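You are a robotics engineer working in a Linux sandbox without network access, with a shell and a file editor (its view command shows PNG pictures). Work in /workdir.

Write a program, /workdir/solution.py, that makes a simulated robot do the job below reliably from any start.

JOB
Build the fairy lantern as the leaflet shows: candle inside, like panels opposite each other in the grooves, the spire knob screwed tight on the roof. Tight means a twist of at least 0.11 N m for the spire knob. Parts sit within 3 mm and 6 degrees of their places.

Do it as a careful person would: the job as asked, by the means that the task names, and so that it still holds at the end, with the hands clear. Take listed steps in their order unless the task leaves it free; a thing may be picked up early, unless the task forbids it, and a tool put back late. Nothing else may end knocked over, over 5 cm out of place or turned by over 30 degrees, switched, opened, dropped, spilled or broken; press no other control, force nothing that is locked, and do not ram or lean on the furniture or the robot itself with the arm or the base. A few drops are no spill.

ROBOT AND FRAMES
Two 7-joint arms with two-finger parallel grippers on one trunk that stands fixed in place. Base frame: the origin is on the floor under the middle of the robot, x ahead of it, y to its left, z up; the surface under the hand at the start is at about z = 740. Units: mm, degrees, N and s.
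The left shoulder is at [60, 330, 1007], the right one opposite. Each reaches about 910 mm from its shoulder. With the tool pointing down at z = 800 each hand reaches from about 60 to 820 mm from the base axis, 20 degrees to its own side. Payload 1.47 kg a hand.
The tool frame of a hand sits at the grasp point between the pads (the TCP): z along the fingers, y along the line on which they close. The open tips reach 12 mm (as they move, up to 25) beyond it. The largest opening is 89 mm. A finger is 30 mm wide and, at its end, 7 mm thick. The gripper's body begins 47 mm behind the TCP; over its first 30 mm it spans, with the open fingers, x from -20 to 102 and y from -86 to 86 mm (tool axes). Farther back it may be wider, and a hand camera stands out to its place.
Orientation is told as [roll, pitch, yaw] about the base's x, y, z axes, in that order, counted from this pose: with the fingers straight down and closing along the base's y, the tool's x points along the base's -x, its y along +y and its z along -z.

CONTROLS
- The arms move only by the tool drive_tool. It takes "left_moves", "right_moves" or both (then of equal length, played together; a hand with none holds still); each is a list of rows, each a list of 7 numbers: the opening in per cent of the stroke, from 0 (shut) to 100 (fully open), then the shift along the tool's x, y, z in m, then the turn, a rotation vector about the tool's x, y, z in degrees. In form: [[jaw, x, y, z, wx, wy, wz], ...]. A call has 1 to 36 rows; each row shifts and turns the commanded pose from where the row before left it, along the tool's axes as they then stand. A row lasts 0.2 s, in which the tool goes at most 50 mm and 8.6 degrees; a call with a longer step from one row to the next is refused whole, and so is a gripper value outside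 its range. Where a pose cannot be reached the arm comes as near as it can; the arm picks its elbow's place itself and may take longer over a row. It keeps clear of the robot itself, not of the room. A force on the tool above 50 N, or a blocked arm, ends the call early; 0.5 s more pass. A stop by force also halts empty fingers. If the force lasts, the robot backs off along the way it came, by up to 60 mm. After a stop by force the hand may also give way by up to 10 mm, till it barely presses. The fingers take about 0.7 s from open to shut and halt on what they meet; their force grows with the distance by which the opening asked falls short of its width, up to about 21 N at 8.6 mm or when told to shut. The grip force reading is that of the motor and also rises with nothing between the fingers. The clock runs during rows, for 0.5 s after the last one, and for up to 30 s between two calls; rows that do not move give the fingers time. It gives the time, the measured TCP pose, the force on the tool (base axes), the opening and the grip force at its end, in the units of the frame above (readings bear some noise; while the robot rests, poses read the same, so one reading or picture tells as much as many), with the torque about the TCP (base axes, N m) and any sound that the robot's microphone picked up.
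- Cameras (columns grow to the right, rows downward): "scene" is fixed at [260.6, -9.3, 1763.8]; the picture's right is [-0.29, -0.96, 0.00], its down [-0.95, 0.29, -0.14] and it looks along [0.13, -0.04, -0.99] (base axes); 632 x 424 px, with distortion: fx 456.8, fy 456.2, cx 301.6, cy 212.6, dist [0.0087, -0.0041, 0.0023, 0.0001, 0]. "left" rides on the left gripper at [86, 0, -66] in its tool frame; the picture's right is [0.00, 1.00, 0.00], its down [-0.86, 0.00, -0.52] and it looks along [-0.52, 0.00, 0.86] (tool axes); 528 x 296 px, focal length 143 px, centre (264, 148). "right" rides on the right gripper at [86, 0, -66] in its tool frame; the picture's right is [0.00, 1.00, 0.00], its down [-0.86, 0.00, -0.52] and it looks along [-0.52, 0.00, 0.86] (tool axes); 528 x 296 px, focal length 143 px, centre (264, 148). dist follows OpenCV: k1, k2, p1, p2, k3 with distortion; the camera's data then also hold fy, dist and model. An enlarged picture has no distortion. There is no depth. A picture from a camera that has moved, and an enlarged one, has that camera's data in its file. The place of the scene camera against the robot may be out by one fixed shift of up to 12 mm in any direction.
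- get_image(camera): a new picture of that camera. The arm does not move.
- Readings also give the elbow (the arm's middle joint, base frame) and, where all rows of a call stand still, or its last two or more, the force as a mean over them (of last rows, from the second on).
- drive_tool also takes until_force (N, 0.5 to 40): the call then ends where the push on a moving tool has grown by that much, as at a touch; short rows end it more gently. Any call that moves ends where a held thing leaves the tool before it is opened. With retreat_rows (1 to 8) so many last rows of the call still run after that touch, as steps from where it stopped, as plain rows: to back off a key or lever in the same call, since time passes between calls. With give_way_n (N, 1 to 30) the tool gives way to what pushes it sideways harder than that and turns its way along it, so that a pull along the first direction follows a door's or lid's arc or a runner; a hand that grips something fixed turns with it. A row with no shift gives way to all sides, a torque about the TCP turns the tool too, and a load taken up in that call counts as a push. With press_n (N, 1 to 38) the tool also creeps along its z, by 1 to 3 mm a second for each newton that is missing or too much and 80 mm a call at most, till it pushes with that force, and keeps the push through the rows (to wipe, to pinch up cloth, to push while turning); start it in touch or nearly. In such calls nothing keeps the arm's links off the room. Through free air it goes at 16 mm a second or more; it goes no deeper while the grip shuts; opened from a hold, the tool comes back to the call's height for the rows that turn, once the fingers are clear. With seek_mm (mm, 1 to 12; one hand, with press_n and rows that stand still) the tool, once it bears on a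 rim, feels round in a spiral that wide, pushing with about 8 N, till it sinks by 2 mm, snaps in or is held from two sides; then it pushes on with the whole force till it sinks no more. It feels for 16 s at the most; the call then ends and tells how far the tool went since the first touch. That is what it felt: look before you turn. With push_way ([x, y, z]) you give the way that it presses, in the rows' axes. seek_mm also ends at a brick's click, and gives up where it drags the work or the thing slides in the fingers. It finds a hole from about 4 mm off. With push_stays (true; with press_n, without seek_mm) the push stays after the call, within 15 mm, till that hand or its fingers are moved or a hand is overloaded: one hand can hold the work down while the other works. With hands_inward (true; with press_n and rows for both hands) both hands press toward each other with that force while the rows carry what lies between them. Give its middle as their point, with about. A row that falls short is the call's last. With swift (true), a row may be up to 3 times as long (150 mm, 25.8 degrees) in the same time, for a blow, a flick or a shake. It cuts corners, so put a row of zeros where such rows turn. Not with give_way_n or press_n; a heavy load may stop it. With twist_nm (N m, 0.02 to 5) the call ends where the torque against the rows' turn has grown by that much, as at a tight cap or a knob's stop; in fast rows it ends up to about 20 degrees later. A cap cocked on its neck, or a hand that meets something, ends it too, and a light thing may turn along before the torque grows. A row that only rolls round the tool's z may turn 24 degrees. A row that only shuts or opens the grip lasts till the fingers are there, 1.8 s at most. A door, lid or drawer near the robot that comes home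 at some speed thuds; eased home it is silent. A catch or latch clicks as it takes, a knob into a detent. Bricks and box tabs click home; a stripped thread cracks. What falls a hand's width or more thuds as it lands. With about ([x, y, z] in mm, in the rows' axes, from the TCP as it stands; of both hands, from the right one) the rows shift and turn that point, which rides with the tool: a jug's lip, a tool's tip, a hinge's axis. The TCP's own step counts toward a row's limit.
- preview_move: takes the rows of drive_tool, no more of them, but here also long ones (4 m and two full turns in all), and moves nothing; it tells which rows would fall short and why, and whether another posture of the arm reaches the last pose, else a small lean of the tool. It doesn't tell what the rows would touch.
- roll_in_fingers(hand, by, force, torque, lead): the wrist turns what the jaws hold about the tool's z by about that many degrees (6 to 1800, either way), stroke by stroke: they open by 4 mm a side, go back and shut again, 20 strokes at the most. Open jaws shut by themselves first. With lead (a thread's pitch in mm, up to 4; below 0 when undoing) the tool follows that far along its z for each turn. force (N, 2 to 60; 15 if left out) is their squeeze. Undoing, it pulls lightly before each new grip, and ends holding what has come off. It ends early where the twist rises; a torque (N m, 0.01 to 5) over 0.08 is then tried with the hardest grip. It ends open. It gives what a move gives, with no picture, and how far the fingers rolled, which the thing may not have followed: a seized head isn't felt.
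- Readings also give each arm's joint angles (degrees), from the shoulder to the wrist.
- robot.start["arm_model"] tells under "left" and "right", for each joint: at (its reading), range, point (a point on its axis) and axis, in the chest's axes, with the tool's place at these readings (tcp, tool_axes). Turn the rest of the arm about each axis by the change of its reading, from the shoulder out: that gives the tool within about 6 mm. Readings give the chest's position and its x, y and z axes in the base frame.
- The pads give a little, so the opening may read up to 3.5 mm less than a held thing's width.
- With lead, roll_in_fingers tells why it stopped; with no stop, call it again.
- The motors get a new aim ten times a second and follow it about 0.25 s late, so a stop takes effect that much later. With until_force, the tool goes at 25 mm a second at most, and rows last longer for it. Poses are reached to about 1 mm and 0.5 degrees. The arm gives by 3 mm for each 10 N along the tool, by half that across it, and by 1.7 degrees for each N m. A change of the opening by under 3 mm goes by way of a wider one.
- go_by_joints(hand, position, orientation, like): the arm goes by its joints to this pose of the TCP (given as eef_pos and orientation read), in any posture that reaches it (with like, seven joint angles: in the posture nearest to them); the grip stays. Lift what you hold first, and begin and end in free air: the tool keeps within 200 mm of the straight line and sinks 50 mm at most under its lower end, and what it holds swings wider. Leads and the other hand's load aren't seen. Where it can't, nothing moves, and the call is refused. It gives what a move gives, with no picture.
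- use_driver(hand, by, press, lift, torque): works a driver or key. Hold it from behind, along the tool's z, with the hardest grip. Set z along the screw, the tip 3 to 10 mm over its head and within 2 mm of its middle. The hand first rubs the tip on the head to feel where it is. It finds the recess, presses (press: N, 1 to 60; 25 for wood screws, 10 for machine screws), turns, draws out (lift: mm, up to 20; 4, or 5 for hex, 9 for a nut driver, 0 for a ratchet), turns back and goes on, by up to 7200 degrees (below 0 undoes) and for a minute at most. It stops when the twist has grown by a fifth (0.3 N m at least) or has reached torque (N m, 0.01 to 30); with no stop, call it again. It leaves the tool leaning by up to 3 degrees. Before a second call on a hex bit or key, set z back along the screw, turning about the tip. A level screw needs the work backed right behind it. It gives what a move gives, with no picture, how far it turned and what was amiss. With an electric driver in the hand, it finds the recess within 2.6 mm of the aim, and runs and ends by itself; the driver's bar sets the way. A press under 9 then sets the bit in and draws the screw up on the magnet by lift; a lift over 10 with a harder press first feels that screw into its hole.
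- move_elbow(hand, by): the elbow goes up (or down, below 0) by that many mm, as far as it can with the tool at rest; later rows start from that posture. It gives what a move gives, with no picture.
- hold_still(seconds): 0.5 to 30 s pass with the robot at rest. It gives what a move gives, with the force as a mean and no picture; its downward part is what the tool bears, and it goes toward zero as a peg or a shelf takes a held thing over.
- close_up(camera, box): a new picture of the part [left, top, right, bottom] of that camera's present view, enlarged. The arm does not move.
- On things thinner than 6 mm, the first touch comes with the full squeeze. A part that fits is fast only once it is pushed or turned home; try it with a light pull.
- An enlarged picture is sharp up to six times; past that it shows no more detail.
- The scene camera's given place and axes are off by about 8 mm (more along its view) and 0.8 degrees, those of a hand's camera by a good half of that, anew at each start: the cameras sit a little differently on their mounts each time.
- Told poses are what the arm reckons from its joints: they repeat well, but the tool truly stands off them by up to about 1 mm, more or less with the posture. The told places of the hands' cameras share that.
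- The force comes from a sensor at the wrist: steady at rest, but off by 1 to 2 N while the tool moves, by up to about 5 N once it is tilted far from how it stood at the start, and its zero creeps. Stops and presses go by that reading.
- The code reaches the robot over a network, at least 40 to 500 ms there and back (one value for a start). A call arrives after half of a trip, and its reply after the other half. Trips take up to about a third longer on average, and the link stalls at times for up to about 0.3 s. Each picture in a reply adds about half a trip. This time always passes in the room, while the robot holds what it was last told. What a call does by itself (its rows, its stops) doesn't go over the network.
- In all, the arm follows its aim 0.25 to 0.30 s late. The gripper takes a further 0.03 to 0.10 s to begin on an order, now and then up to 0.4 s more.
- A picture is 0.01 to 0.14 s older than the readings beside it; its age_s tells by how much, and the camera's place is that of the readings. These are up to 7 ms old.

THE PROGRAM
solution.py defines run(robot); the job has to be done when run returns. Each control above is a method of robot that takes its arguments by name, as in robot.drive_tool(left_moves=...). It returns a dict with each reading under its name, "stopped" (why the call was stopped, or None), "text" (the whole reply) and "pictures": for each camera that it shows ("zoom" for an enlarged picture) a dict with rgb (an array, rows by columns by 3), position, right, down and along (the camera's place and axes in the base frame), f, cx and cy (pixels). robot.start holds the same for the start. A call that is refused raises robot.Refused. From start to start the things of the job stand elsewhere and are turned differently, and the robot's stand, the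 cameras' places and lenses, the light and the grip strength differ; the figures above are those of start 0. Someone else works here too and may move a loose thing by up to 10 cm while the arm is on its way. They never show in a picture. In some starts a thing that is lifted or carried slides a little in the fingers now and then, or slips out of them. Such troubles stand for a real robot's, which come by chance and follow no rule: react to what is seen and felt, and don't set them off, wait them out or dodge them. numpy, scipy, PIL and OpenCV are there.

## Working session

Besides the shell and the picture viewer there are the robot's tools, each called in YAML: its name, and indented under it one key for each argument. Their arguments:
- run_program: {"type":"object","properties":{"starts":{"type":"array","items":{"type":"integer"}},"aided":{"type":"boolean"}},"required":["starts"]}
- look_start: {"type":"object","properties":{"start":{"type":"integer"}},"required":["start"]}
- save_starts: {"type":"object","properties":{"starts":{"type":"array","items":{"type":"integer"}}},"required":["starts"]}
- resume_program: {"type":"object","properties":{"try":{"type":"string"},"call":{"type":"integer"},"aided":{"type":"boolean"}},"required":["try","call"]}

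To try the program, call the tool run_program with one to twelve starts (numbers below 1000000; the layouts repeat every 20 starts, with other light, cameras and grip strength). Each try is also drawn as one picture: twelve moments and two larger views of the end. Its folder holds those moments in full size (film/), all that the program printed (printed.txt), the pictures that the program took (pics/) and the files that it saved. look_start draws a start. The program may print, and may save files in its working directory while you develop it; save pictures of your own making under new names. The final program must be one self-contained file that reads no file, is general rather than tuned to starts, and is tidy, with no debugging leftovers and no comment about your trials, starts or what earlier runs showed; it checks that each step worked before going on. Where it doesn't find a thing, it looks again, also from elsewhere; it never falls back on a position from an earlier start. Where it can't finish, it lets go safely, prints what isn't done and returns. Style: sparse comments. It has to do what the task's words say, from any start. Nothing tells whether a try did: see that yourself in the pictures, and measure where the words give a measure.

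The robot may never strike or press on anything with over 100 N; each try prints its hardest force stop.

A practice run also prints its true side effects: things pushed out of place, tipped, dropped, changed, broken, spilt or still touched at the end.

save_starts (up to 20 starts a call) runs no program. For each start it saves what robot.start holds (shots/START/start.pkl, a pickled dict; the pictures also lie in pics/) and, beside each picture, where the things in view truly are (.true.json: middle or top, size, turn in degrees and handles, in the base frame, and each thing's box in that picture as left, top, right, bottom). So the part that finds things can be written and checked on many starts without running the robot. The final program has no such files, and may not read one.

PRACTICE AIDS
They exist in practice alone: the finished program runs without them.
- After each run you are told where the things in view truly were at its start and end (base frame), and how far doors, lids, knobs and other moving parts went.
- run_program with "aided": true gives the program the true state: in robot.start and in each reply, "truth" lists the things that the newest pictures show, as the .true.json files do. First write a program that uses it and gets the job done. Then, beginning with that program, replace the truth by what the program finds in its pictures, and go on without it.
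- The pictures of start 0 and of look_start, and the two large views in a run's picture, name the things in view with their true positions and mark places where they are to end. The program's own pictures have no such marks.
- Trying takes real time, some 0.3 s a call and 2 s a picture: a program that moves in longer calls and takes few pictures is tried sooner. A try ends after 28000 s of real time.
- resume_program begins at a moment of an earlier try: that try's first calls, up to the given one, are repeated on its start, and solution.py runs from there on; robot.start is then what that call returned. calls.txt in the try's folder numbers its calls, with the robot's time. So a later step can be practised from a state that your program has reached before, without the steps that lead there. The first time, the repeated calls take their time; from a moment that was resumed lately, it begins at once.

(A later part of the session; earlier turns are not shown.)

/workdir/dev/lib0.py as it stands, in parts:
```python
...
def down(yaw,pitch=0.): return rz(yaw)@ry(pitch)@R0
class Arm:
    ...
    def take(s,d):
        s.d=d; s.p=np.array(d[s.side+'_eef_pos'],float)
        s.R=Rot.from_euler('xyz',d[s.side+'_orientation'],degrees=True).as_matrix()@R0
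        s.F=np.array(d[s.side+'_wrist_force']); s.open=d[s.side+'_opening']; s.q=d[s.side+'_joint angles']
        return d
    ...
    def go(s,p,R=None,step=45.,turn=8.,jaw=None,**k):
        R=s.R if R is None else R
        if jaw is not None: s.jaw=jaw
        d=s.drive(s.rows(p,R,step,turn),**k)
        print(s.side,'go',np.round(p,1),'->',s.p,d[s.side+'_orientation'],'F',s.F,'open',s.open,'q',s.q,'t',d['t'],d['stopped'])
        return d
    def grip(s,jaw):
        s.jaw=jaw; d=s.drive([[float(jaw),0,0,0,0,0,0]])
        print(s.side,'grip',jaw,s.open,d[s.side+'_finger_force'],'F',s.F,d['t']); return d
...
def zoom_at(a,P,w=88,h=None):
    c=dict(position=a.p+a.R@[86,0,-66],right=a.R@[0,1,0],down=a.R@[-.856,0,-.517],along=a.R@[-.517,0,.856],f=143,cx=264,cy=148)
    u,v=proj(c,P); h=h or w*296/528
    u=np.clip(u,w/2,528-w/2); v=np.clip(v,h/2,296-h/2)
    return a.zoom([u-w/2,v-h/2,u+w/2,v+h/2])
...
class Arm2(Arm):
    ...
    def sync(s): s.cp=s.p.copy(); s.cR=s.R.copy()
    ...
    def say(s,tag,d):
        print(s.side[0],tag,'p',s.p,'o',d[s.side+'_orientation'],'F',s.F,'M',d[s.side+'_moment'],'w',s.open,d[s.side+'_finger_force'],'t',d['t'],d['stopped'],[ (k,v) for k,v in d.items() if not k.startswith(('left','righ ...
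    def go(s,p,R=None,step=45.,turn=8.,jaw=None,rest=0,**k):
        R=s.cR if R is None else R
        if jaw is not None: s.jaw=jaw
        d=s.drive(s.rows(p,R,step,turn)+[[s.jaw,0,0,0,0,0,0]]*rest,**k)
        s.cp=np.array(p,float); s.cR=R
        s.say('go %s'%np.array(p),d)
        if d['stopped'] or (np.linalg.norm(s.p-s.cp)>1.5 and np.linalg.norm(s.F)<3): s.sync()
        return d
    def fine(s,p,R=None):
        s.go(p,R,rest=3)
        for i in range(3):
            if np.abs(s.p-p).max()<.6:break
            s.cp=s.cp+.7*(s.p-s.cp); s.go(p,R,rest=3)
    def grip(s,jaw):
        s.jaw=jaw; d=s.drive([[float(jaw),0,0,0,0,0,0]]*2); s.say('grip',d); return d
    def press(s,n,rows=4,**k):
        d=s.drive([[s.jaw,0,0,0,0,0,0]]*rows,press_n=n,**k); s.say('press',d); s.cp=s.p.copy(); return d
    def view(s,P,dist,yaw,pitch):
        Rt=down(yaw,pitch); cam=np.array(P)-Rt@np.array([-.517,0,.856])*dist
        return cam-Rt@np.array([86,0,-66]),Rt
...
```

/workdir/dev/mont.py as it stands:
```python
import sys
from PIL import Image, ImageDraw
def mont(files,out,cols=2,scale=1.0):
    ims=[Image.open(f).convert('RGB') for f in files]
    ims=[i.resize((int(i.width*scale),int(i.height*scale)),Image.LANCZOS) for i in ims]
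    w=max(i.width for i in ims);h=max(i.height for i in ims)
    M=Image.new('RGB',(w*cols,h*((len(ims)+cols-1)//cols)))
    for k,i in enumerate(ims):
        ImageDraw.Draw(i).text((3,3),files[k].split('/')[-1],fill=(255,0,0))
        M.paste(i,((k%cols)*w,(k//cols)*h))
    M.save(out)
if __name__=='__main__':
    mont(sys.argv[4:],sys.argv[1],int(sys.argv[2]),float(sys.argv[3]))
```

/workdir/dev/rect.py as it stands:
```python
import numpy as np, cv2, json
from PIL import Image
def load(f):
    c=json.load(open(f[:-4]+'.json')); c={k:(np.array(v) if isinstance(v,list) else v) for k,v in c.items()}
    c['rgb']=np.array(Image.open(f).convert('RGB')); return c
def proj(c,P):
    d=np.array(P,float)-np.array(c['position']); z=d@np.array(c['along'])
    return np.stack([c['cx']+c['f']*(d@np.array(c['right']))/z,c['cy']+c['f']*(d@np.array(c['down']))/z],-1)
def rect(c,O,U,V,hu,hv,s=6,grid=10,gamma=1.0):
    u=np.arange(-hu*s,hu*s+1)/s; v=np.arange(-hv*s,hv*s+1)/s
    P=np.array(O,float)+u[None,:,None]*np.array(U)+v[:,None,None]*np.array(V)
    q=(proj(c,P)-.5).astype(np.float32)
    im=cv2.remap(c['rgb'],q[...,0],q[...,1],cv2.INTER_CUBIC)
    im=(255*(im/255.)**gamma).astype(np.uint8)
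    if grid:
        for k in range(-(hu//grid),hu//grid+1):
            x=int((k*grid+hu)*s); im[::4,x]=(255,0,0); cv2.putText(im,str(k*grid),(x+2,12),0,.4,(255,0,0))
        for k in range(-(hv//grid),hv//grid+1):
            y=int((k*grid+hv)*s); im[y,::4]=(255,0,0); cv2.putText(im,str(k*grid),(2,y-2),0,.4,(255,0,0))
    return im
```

View /workdir/pics/a.png

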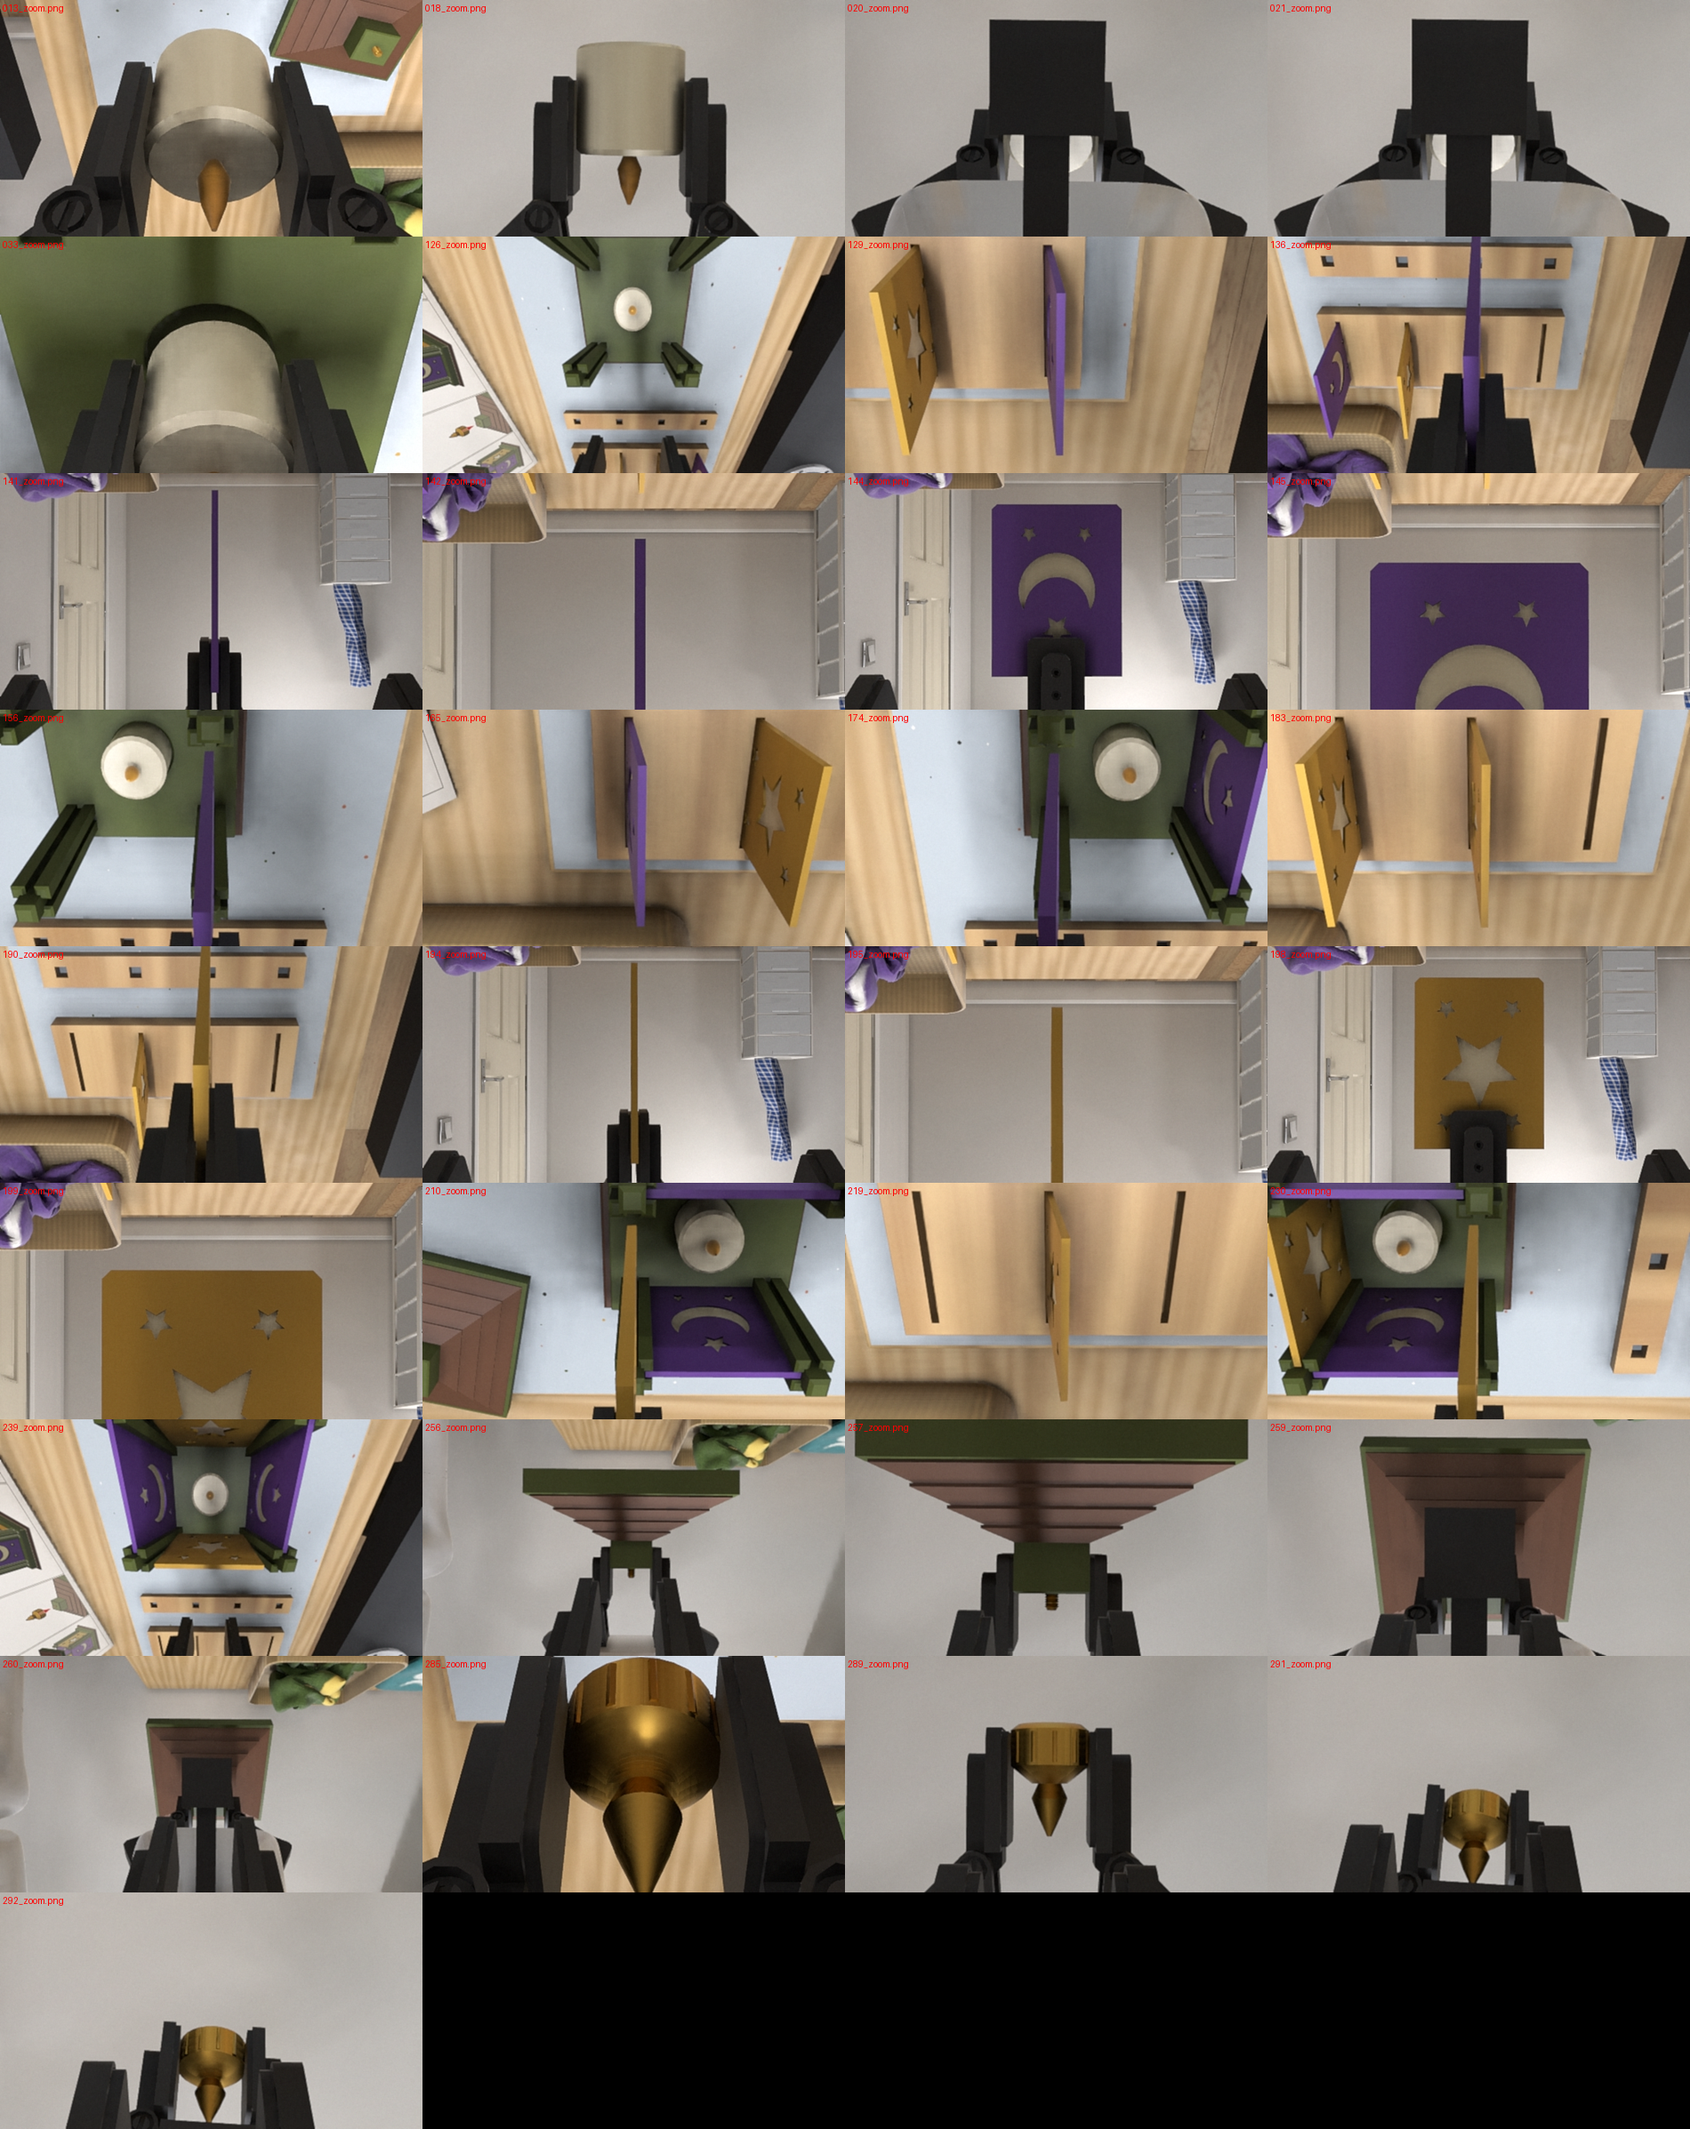

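```bash
cd /workdir/runs/005_start0; grep -n -E 't (32[0-9]|33[0-3]|37[4-9]|38[0-2])\.' printed.txt | cut -c1-200; cd pics; ls | grep -E '^(23|24|26|27|28).*png' | tr '\n' ' '; python3 /workdir/dev/mont.py /workdir/pics/a.png 3 1.2 230_zoom.png 239_zoom.png $(ls *_left.png *_right.png | grep -E '^(23|27)' | head -7)
```

```text
170:l go [444.8  27.  940. ] p [444.9  26.8 939.8] o [-0.2, 0.4, -0.2] F [-0.1 -0.1 -0.2] M [0.0, -0.02, 0.01] w 3.2 18.1 t 324.9 None []
171:l go [444.8  27.  866. ] p [444.9  26.9 890.7] o [-0.3, 0.4, -0.2] F [ 0.  -0.5 -0.8] M [-0.01, 0.04, 0.0] w 3.2 18.5 t 328.4 stopped in row 15 (left hand): the force on the tool changed by as muc
172:l go [444.8  27.  866. ] p [444.8  26.6 889.3] o [0.1, 0.4, -0.3] F [ 0. -1. -1.] M [-0.05, 0.05, -0.01] w 3.2 18.6 t 329.6 stopped in row 3 (left hand): the force on the tool changed by as much a
173:l grip p [444.2  26.9 889.7] o [0.1, 0.4, -0.2] F [ 0.1 -0.3  0.1] M [0.03, 0.02, -0.01] w 22.1 0.1 t 330.8 None []
174:l go [ 444.8   27.  1000. ] p [ 444.1   28.7 1000.1] o [0.0, 0.1, -0.2] F [ 0.1  0.2 -0.5] M [-0.02, 0.02, 0.0] w 22.1 0.0 t 331.9 None []
196:r go [446.2 -15.1 960. ] p [446.5 -15.6 959.5] o [-0.3, -0.1, -90.2] F [ 0.  -0.2 -1.6] M [0.02, 0.01, 0.0] w 29.9 21.1 t 374.4 None []
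197:r go [446.2 -15.1 925. ] p [446.4 -15.6 952.5] o [-0.2, 0.2, -90.2] F [ 0.4 -0.2 -0.9] M [0.03, 0.02, -0.01] w 29.9 20.7 t 377.3 stopped in row 11 (right hand): the force on the tool changed by as
198:r go [446.2 -15.1 925. ] p [446.3 -15.7 951.8] o [-0.3, 0.1, -90.2] F [ 0.  -0.2 -0.7] M [0.05, 0.01, 0.02] w 29.9 20.9 t 379.0 stopped in row 6 (right hand): the force on the tool changed by as m
199:r grip p [446.4 -15.8 951.8] o [-0.3, 0.1, -90.2] F [ 0.2 -0.2  0.1] M [0.03, 0.04, 0.02] w 53.6 0.1 t 380.2 None []
200:r go [ 446.2  -15.1 1020. ] p [ 445.6  -15.7 1019.9] o [-0.3, 0.1, -90.2] F [ 0.2 -0.4 -0.2] M [0.05, 0.04, 0.01] w 53.6 0.0 t 381.2 None []
230_zoom.png 237_left.png 239_zoom.png 242_right.png 247_right.png 260_zoom.png 268_right.png 273_right.png 276_right.png 281_right.png 285_zoom.png 289_zoom.png 
```

View /workdir/pics/a.png

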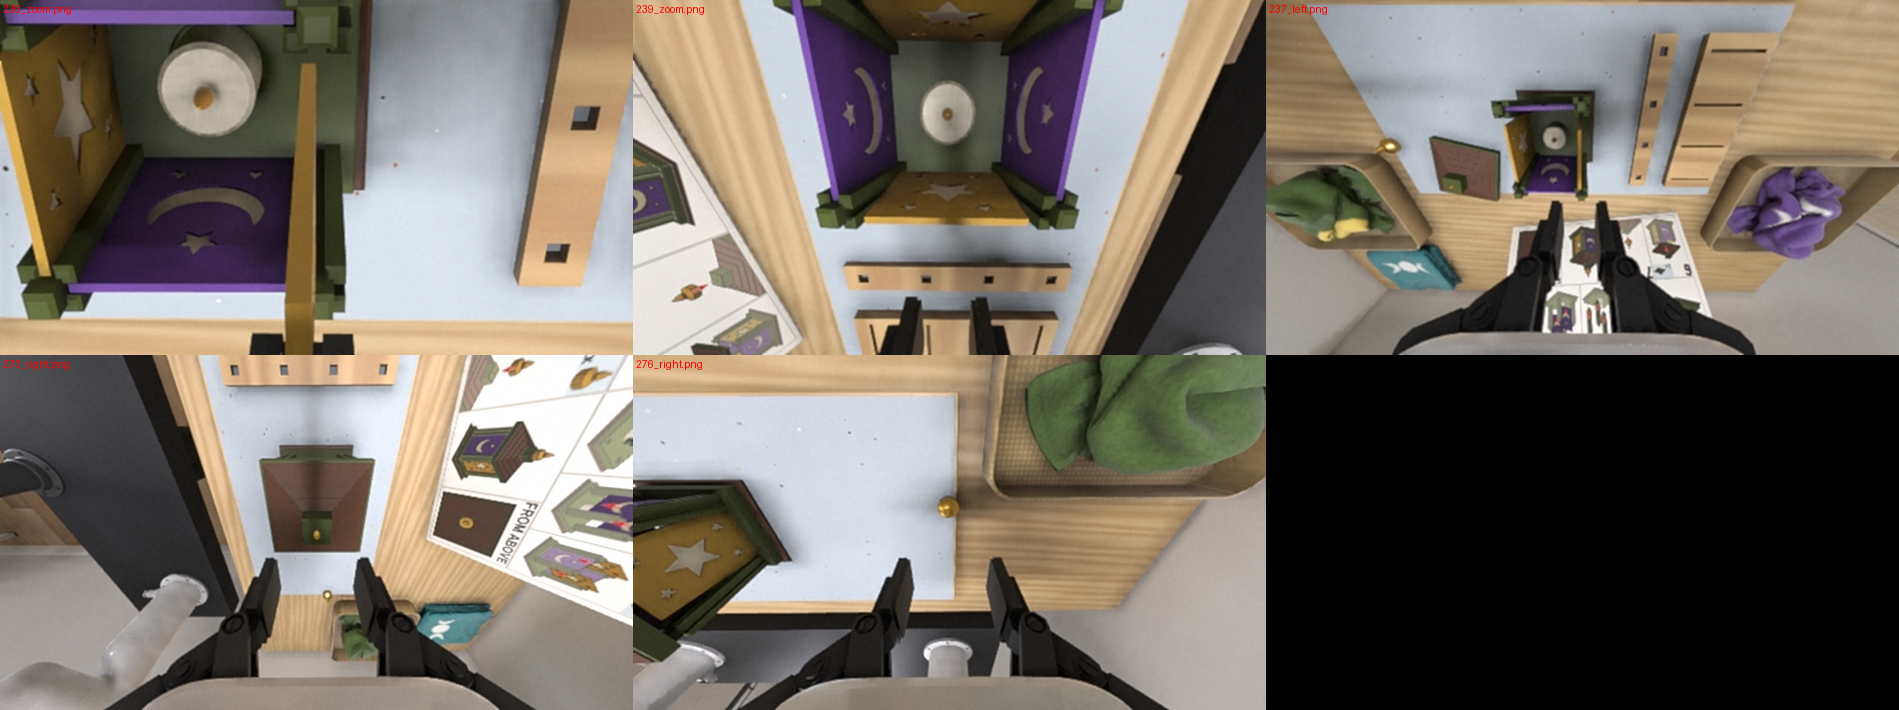

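```bash
cd /workdir; cat >> dev/rect.py <<'E'
from scipy.spatial.transform import Rotation as Rot
ERR={'right':[-0.78,0.33,-0.27,0.23,0.24,0.23],'left':[2.74,-0.32,2.79,-0.02,-0.18,-0.24]}
OFF={'right':np.array([1.2,-.1,-1.1]),'left':np.array([-.2,-.5,.3])}
def fix(c,side,true=True):
    e=np.array(ERR[side]); A=np.c_[c['right'],c['down'],c['along']]
    c['position']=c['position']+A@e[:3]-(OFF[side] if true else 0); A=A@Rot.from_rotvec(e[3:],degrees=True).as_matrix()
    c['right'],c['down'],c['along']=A.T; return c
E
python3 -c "
import sys; sys.path.insert(0,'dev')
from rect import *
o=[rect(fix(load(f'runs/005_start0/pics/{n}_zoom.png'),'left'),[445,-15,881],[0,1,0],[1,0,0],70,70,4,10,.7) for n in (126,156,174,210,230,239)]
Image.fromarray(np.vstack([np.hstack(o[:3]),np.hstack(o[3:])])).save('pics/a.png')
"
```

```text
(no output)
```

View /workdir/pics/a.png

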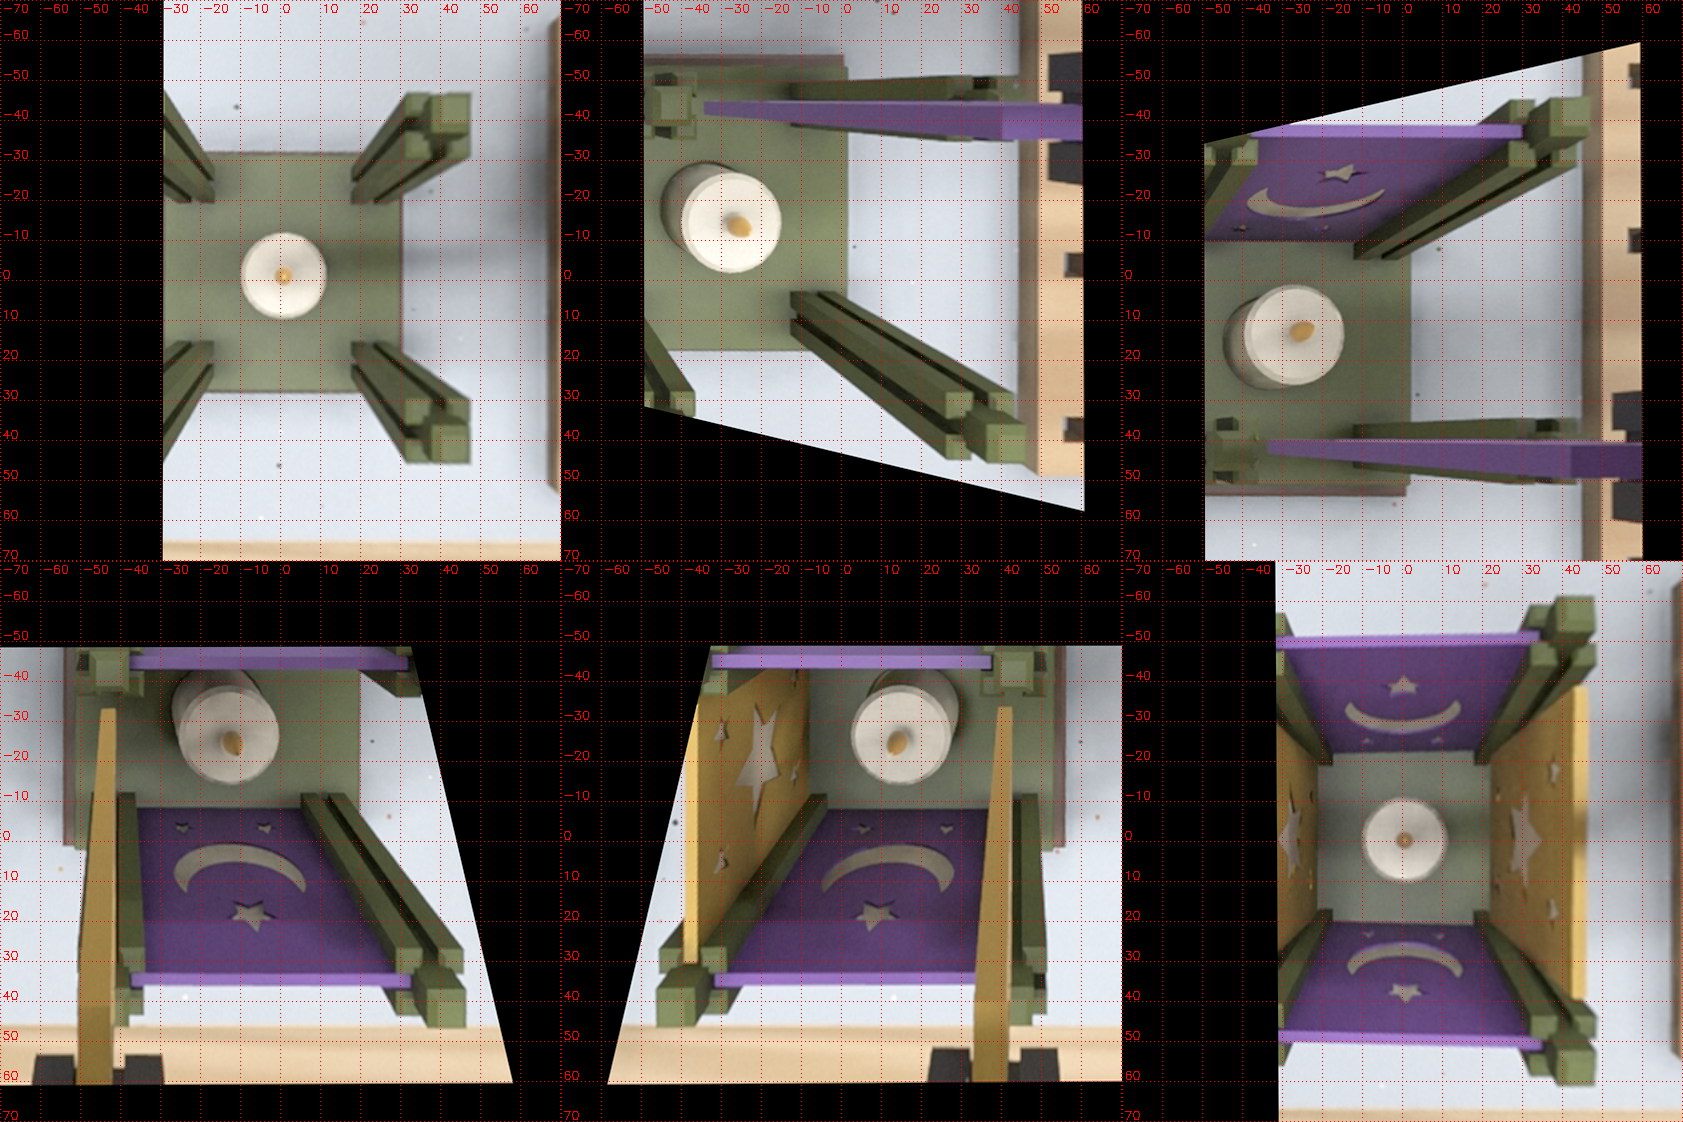

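```bash
cd /workdir; python3 -c "
import sys; sys.path.insert(0,'dev')
from rect import *
L=lambda r,n,s:fix(load(f'runs/{r}_start0/pics/{n:03d}_zoom.png'),s)
o=[rect(L('002',23,'left'),[400,145,863],[0,1,0],[1,0,0],12,12,24,2,.6),
rect(L('002',23,'left'),[400,145,873],[0,1,0],[1,0,0],12,12,24,2,.6),
rect(L('004',58,'right'),[400,51,950],[1,0,0],[0,0,-1],12,12,24,2,.6)]
o2=[rect(L('005',145,'right'),[400,80,975],[1,0,0],[0,0,-1],48,48,6,5,.6),
rect(L('005',144,'right'),[400,80,1010],[1,0,0],[0,0,-1],48,48,6,5,.6),
rect(L('005',142,'right'),[400,42.5,950],[1,0,0],[0,0,-1],12,12,24,2,.6)]
Image.fromarray(np.vstack([np.hstack(o),np.hstack(o2)])).save('pics/a.png')
o=[rect(L('005',18,'left'),[400,-100,990],[1,0,0],[0,0,-1],32,32,12,5,.6),
rect(L('005',289,'left'),[400,-100,1010],[1,0,0],[0,0,-1],32,32,12,5,.6)]
o2=[rect(L('005',257,'left'),[400,-100+15,1000],[1,0,0],[0,0,-1],32,32,12,5,.6),
rect(L('005',256,'left'),[400,-100+61,980],[1,0,0],[0,0,-1],64,64,6,10,.6)]
Image.fromarray(np.vstack([np.hstack(o),np.hstack(o2)])).save('pics/b.png')
"; grep -E 'go \[ 400. +(-100|60|80)' runs/005_start0/printed.txt runs/004_start0/printed.txt | cut -c1-130;  grep -E 'go \[ 400 +(-100|60|80)' runs/005_start0/printed.txt runs/004_start0/printed.txt | cut -c1-130
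```

```text
runs/005_start0/printed.txt:r go [ 400. -100. 1000.] p [ 400.3 -100.6  999.7] o [0.3, 0.0, -90.0] F [-0.2 -0.4 -0.6] M [0.06, -0.0
runs/005_start0/printed.txt:l go [ 400   80 1050] p [ 398.1   79.5 1050.4] o [0.2, 0.0, 90.4] F [-0.5  0.   0. ] M [-0.01, -0.07, 
runs/005_start0/printed.txt:l go [ 400   80 1050] p [ 400.    80.7 1050.6] o [0.1, 0.0, 179.7] F [-0.4 -0.2  0. ] M [0.03, -0.06, 
runs/005_start0/printed.txt:l go [ 400   80 1050] p [ 400.5   80.9 1050.8] o [0.1, 0.0, 90.0] F [-0.2  0.  -0.2] M [0.0, -0.03, 0.
runs/005_start0/printed.txt:l go [ 400   80 1050] p [ 399.9   79.9 1050.1] o [0.0, -0.1, 89.8] F [ 0.2 -0.1  0.2] M [0.01, 0.03, -
runs/005_start0/printed.txt:l go [ 400   80 1050] p [ 399.9   80.3 1049.3] o [0.0, 0.0, 179.8] F [0.  0.2 0.1] M [-0.03, 0.0, 0.0]
runs/005_start0/printed.txt:l go [ 400   80 1050] p [ 400.2   80.8 1049.1] o [-0.1, 0.0, 90.0] F [-0.2 -0.1 -0.1] M [0.02, -0.02, 
runs/005_start0/printed.txt:r go [ 400. -100. 1020.] p [ 399.7 -100.6 1019.3] o [-0.3, -0.1, -90.3] F [ 0.1 -0.1 -1.7] M [0.02, 0.
runs/005_start0/printed.txt:r go [ 400. -100. 1020.] p [ 399.4 -101.7 1020.2] o [0.1, -0.2, -90.0] F [-0.1 -0.2 -0.6] M [0.02, 0.0
runs/004_start0/printed.txt:l go [ 400   60 1050] p [ 399.6   58.8 1050.1] o [-0.1, -0.3, 90.0] F [ 0.2 -0.2  0.1] M [0.03, 0.04, 
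runs/005_start0/printed.txt:r go [ 400 -100 1000] p [ 400.4 -100.1 1000.3] o [-0.1, 0.0, -89.9] F [ 0.2  0.  -0.3] M [0.02, 0.01, 
runs/005_start0/printed.txt:l go [ 400   80 1050] p [ 398.1   79.5 1050.4] o [0.2, 0.0, 90.4] F [-0.5  0.   0. ] M [-0.01, -0.07, 
runs/005_start0/printed.txt:l go [ 400   80 1050] p [ 400.    80.7 1050.6] o [0.1, 0.0, 179.7] F [-0.4 -0.2  0. ] M [0.03, -0.06, 
runs/005_start0/printed.txt:l go [ 400   80 1050] p [ 400.5   80.9 1050.8] o [0.1, 0.0, 90.0] F [-0.2  0.  -0.2] M [0.0, -0.03, 0.
runs/005_start0/printed.txt:l go [ 400   80 1050] p [ 399.9   79.9 1050.1] o [0.0, -0.1, 89.8] F [ 0.2 -0.1  0.2] M [0.01, 0.03, -
runs/005_start0/printed.txt:l go [ 400   80 1050] p [ 399.9   80.3 1049.3] o [0.0, 0.0, 179.8] F [0.  0.2 0.1] M [-0.03, 0.0, 0.0]
runs/005_start0/printed.txt:l go [ 400   80 1050] p [ 400.2   80.8 1049.1] o [-0.1, 0.0, 90.0] F [-0.2 -0.1 -0.1] M [0.02, -0.02, 
runs/005_start0/printed.txt:r go [ 400 -100 1020] p [ 399.8  -99.9 1020.4] o [-0.2, 0.1, -89.9] F [ 0.2  0.  -1.4] M [0.0, 0.03, 0
runs/005_start0/printed.txt:r go [ 400 -100 1020] p [ 399.6  -99.5 1019.1] o [0.0, -0.3, -89.9] F [ 0.3 -0.1 -0.3] M [0.01, 0.05, 
runs/004_start0/printed.txt:r go [ 400 -100 1000] p [ 399.3  -98.9 1000.3] o [0.1, -0.1, -89.8] F [-0.1 -0.2 -0.1] M [0.04, -0.04,
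runs/004_start0/printed.txt:l go [ 400   60 1050] p [ 399.6   58.8 1050.1] o [-0.1, -0.3, 90.0] F [ 0.2 -0.2  0.1] M [0.03, 0.04, 
```

View /workdir/pics/a.png

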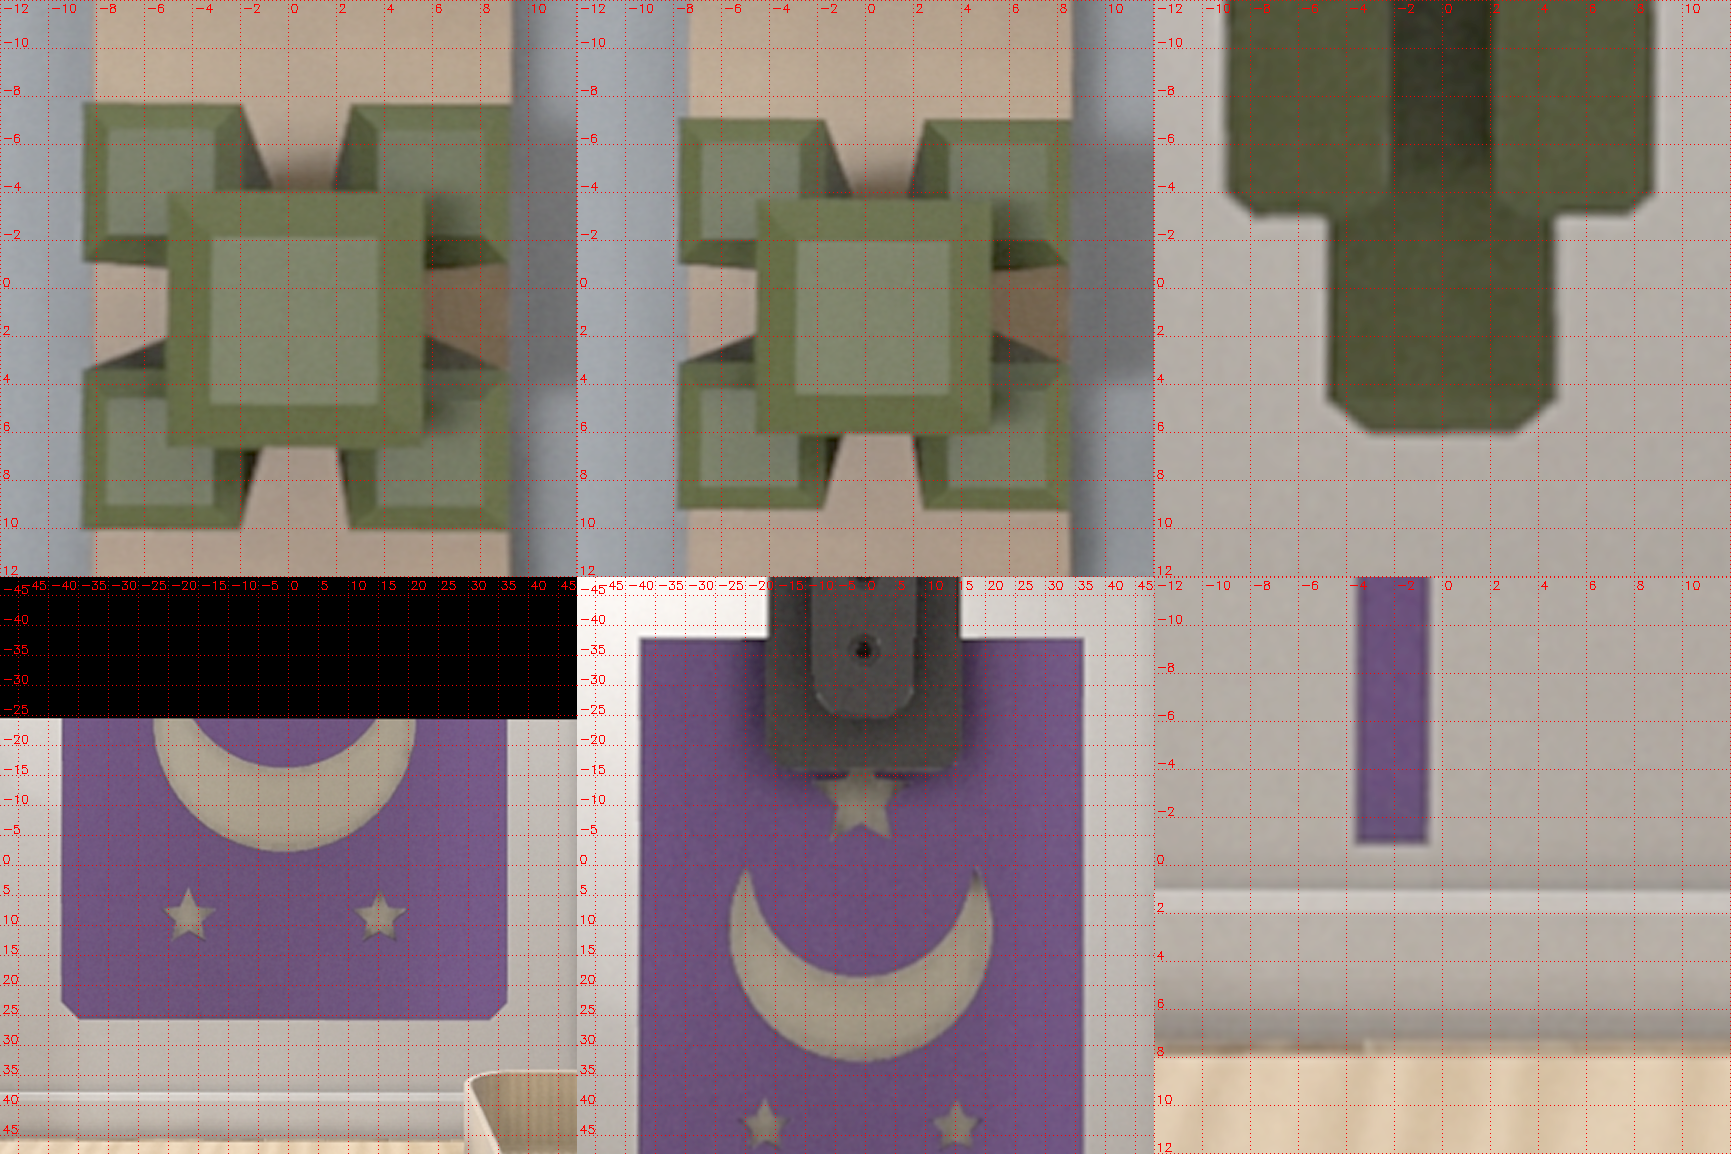

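View /workdir/pics/b.png

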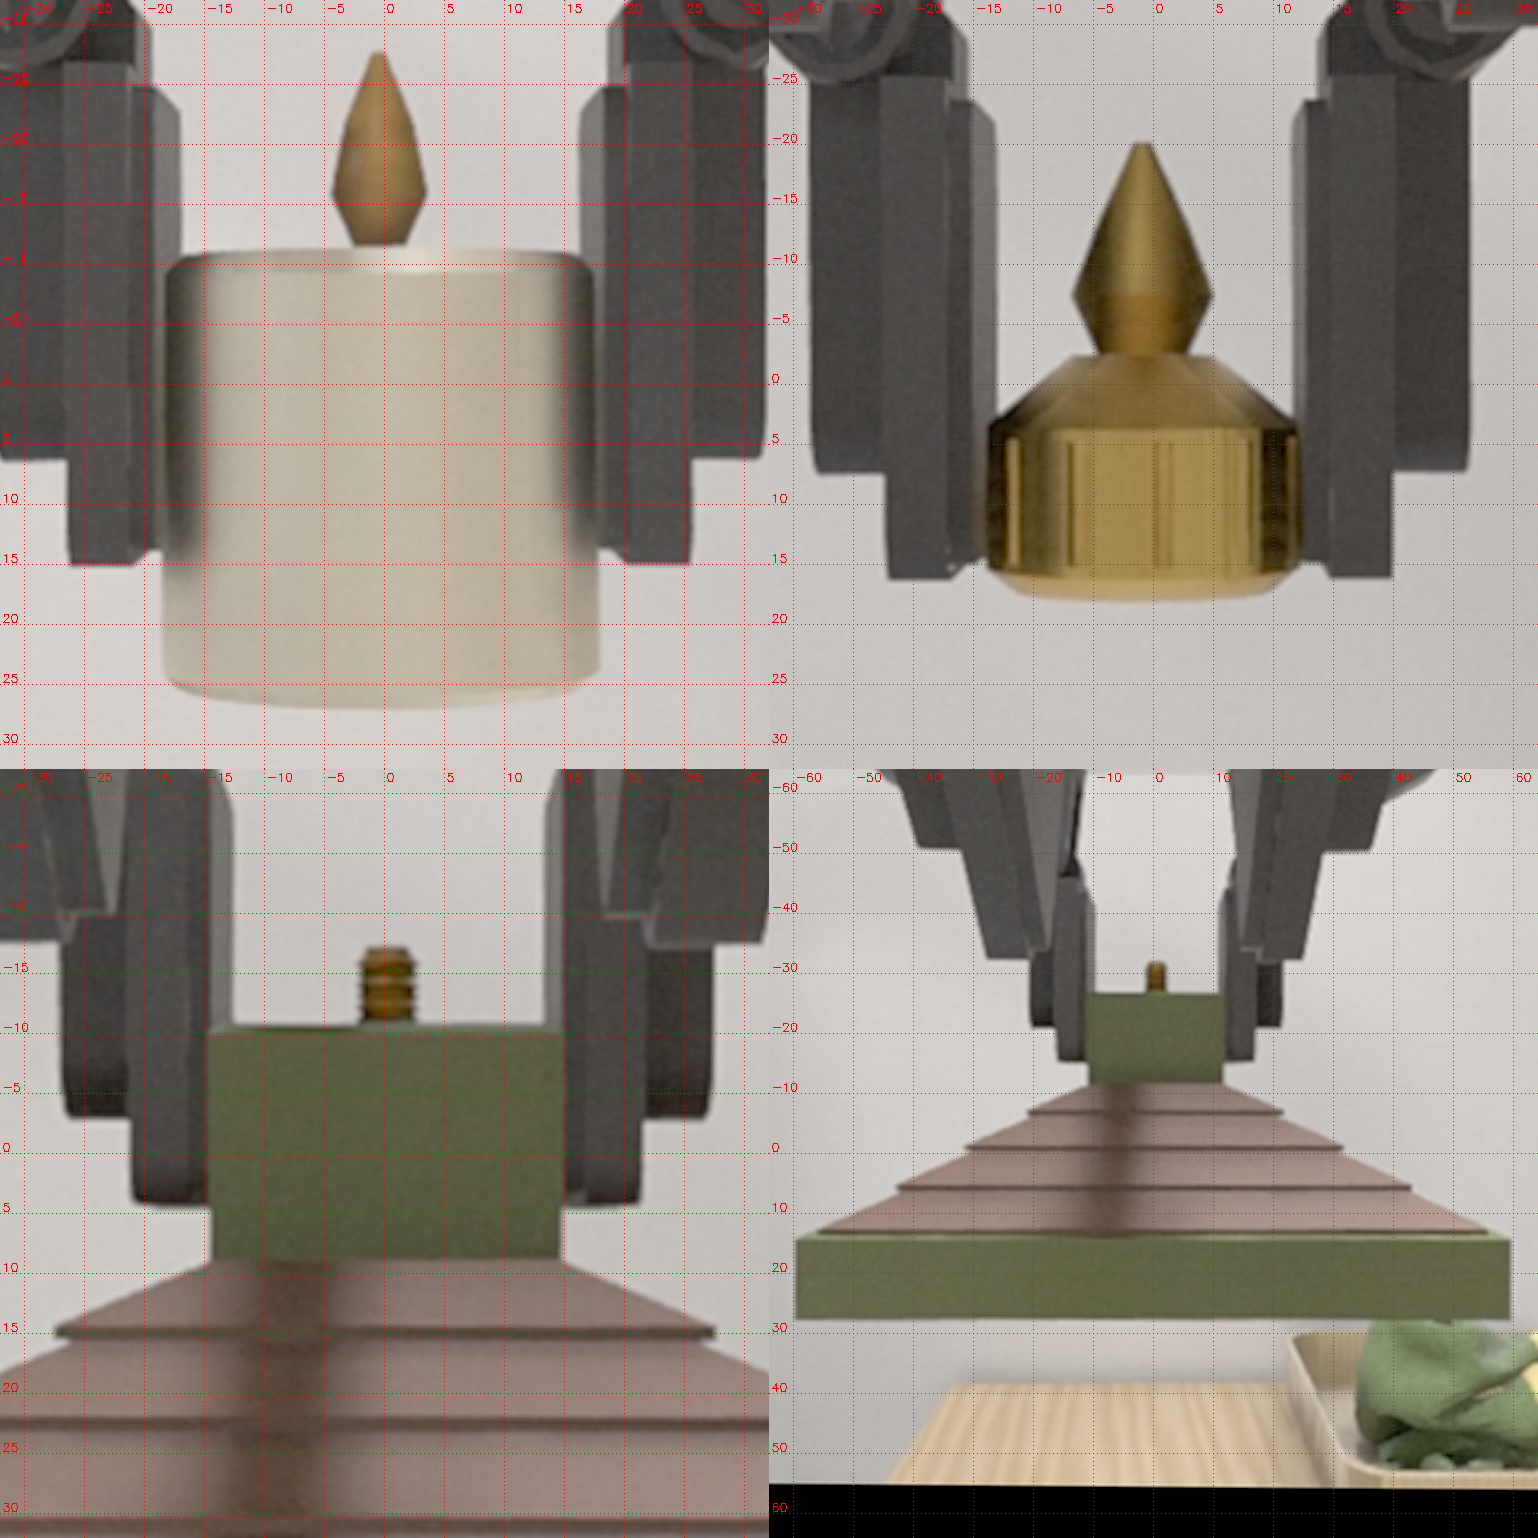

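```bash
cd /workdir; grep -E ' 3(1[5-9]|2[0-4])\.' runs/005_start0/calls.txt; cat dev/lib0.py > solution.py; cat >> solution.py <<'E'
def get(robot,cam,name,near=None):
    d=robot.get_image(camera=cam)
    T=[t for t in d['truth'] if name in t['name']]
    if near is not None: T.sort(key=lambda t:np.linalg.norm(np.array(t['centre'][:2])-near[:2]))
    for t in T: print('   T',t['name'],t['centre'],t['yaw'],t['tilt'],t['foot_top_z'])
    return T[0]
def run(robot):
    robot.start=robot.hold_still(seconds=.5)
    L=Arm2(robot,'left'); R=Arm2(robot,'right'); L.jaw=0
    oR=np.array([1.2,-.1,-1.1]); oL=np.array([-.2,-.5,.3]); B=np.array([445,-15,771.])
    BR=B+oR; BL=B+oL
    S=BL+[0,44.3,0]
    L.fine([S[0],S[1],988]); zoom_at(L,[S[0],S[1],880],130)
    L.go([S[0],S[1],960],step=1.5,until_force=3); zoom_at(L,[S[0],S[1],880],130)
    L.go([S[0],S[1]-1,866],step=4,until_force=4)
    L.grip(25); L.go([S[0],S[1],1000]); get(robot,'left','panel',S)
    L.go([400,300,1050],down(90),jaw=100)
    R.go([531,-205,930],down(-105)); t=get(robot,'right','roof'); c=np.array(t['centre'])+oR; yaw=(t['yaw']+135)%90-135
    R.go([c[0],c[1],900],down(yaw)); R.fine([c[0],c[1],817]); R.grip(0); 
    R.go([c[0],c[1],1000]); R.go([400,-200,1050],down(-90)); R.go([400,-200,1050],down(-180)); R.go([400,-200,1050],down(-270)); R.go([400,-200,1050],down(-270,-60))
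    L.go([400,250,1050],down(180)); L.go([400,250,1050],down(270))
    P=R.cp+R.cR@[0,0,66]
    L.go(*L.view(P,280,270,-62)); zoom_at(L,P,150)
    L.go([400,300,1050],down(270)); L.go([400,300,1050],down(180)); L.go([400,300,1050],down(90))
    R.go([400,-200,1050],down(-270));R.go([400,-200,1050],down(-180)); R.go([400,-200,1050],down(-90))
    R.go([BR[0],BR[1],1020]); R.fine([BR[0],BR[1],957]); get(robot,'right','roof')
    R.go([BR[0],BR[1],925],step=1,until_force=5)
    R.go([BR[0],BR[1],925],step=1,until_force=5)
    R.grip(60); R.go([BR[0],BR[1],1020]); get(robot,'right','roof'); get(robot,'right','post')
    R.go([475,-333,1020],down(-180),jaw=60); R.go([475,-333,900]);t=get(robot,'right','knob'); c=np.array(t['centre'])+oR
    R.go([c[0],c[1],880]); R.fine([c[0],c[1],777]); R.grip(0)
    R.go([c[0],c[1],1000]); R.go([BR[0],BR[1],1000],down(-90)); t=get(robot,'right','roof'); c=np.array(t['centre'])+oR
    R.fine([c[0],c[1],972]); zoom_at(R,R.p+[0,0,-30],88); get(robot,'right','knob')
    R.go([c[0],c[1],955],step=1,until_force=3); get(robot,'right','knob')
    R.press(3)
    for i in range(12):
        d=R.take(robot.roll_in_fingers(hand='right',by=180,torque=.14,lead=1.5,force=15)); R.say('roll',d)
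        if i==0: print(d['text'])
        get(robot,'right','knob')
    R.sync(); R.go(R.p+[0,0,60],jaw=60)
    get(robot,'right','roof');get(robot,'right','base')
E
```

```text
191 315.0 s drive_tool
192 316.4 s drive_tool
193 317.8 s drive_tool
194 317.9 s close_up
195 324.9 s drive_tool
```

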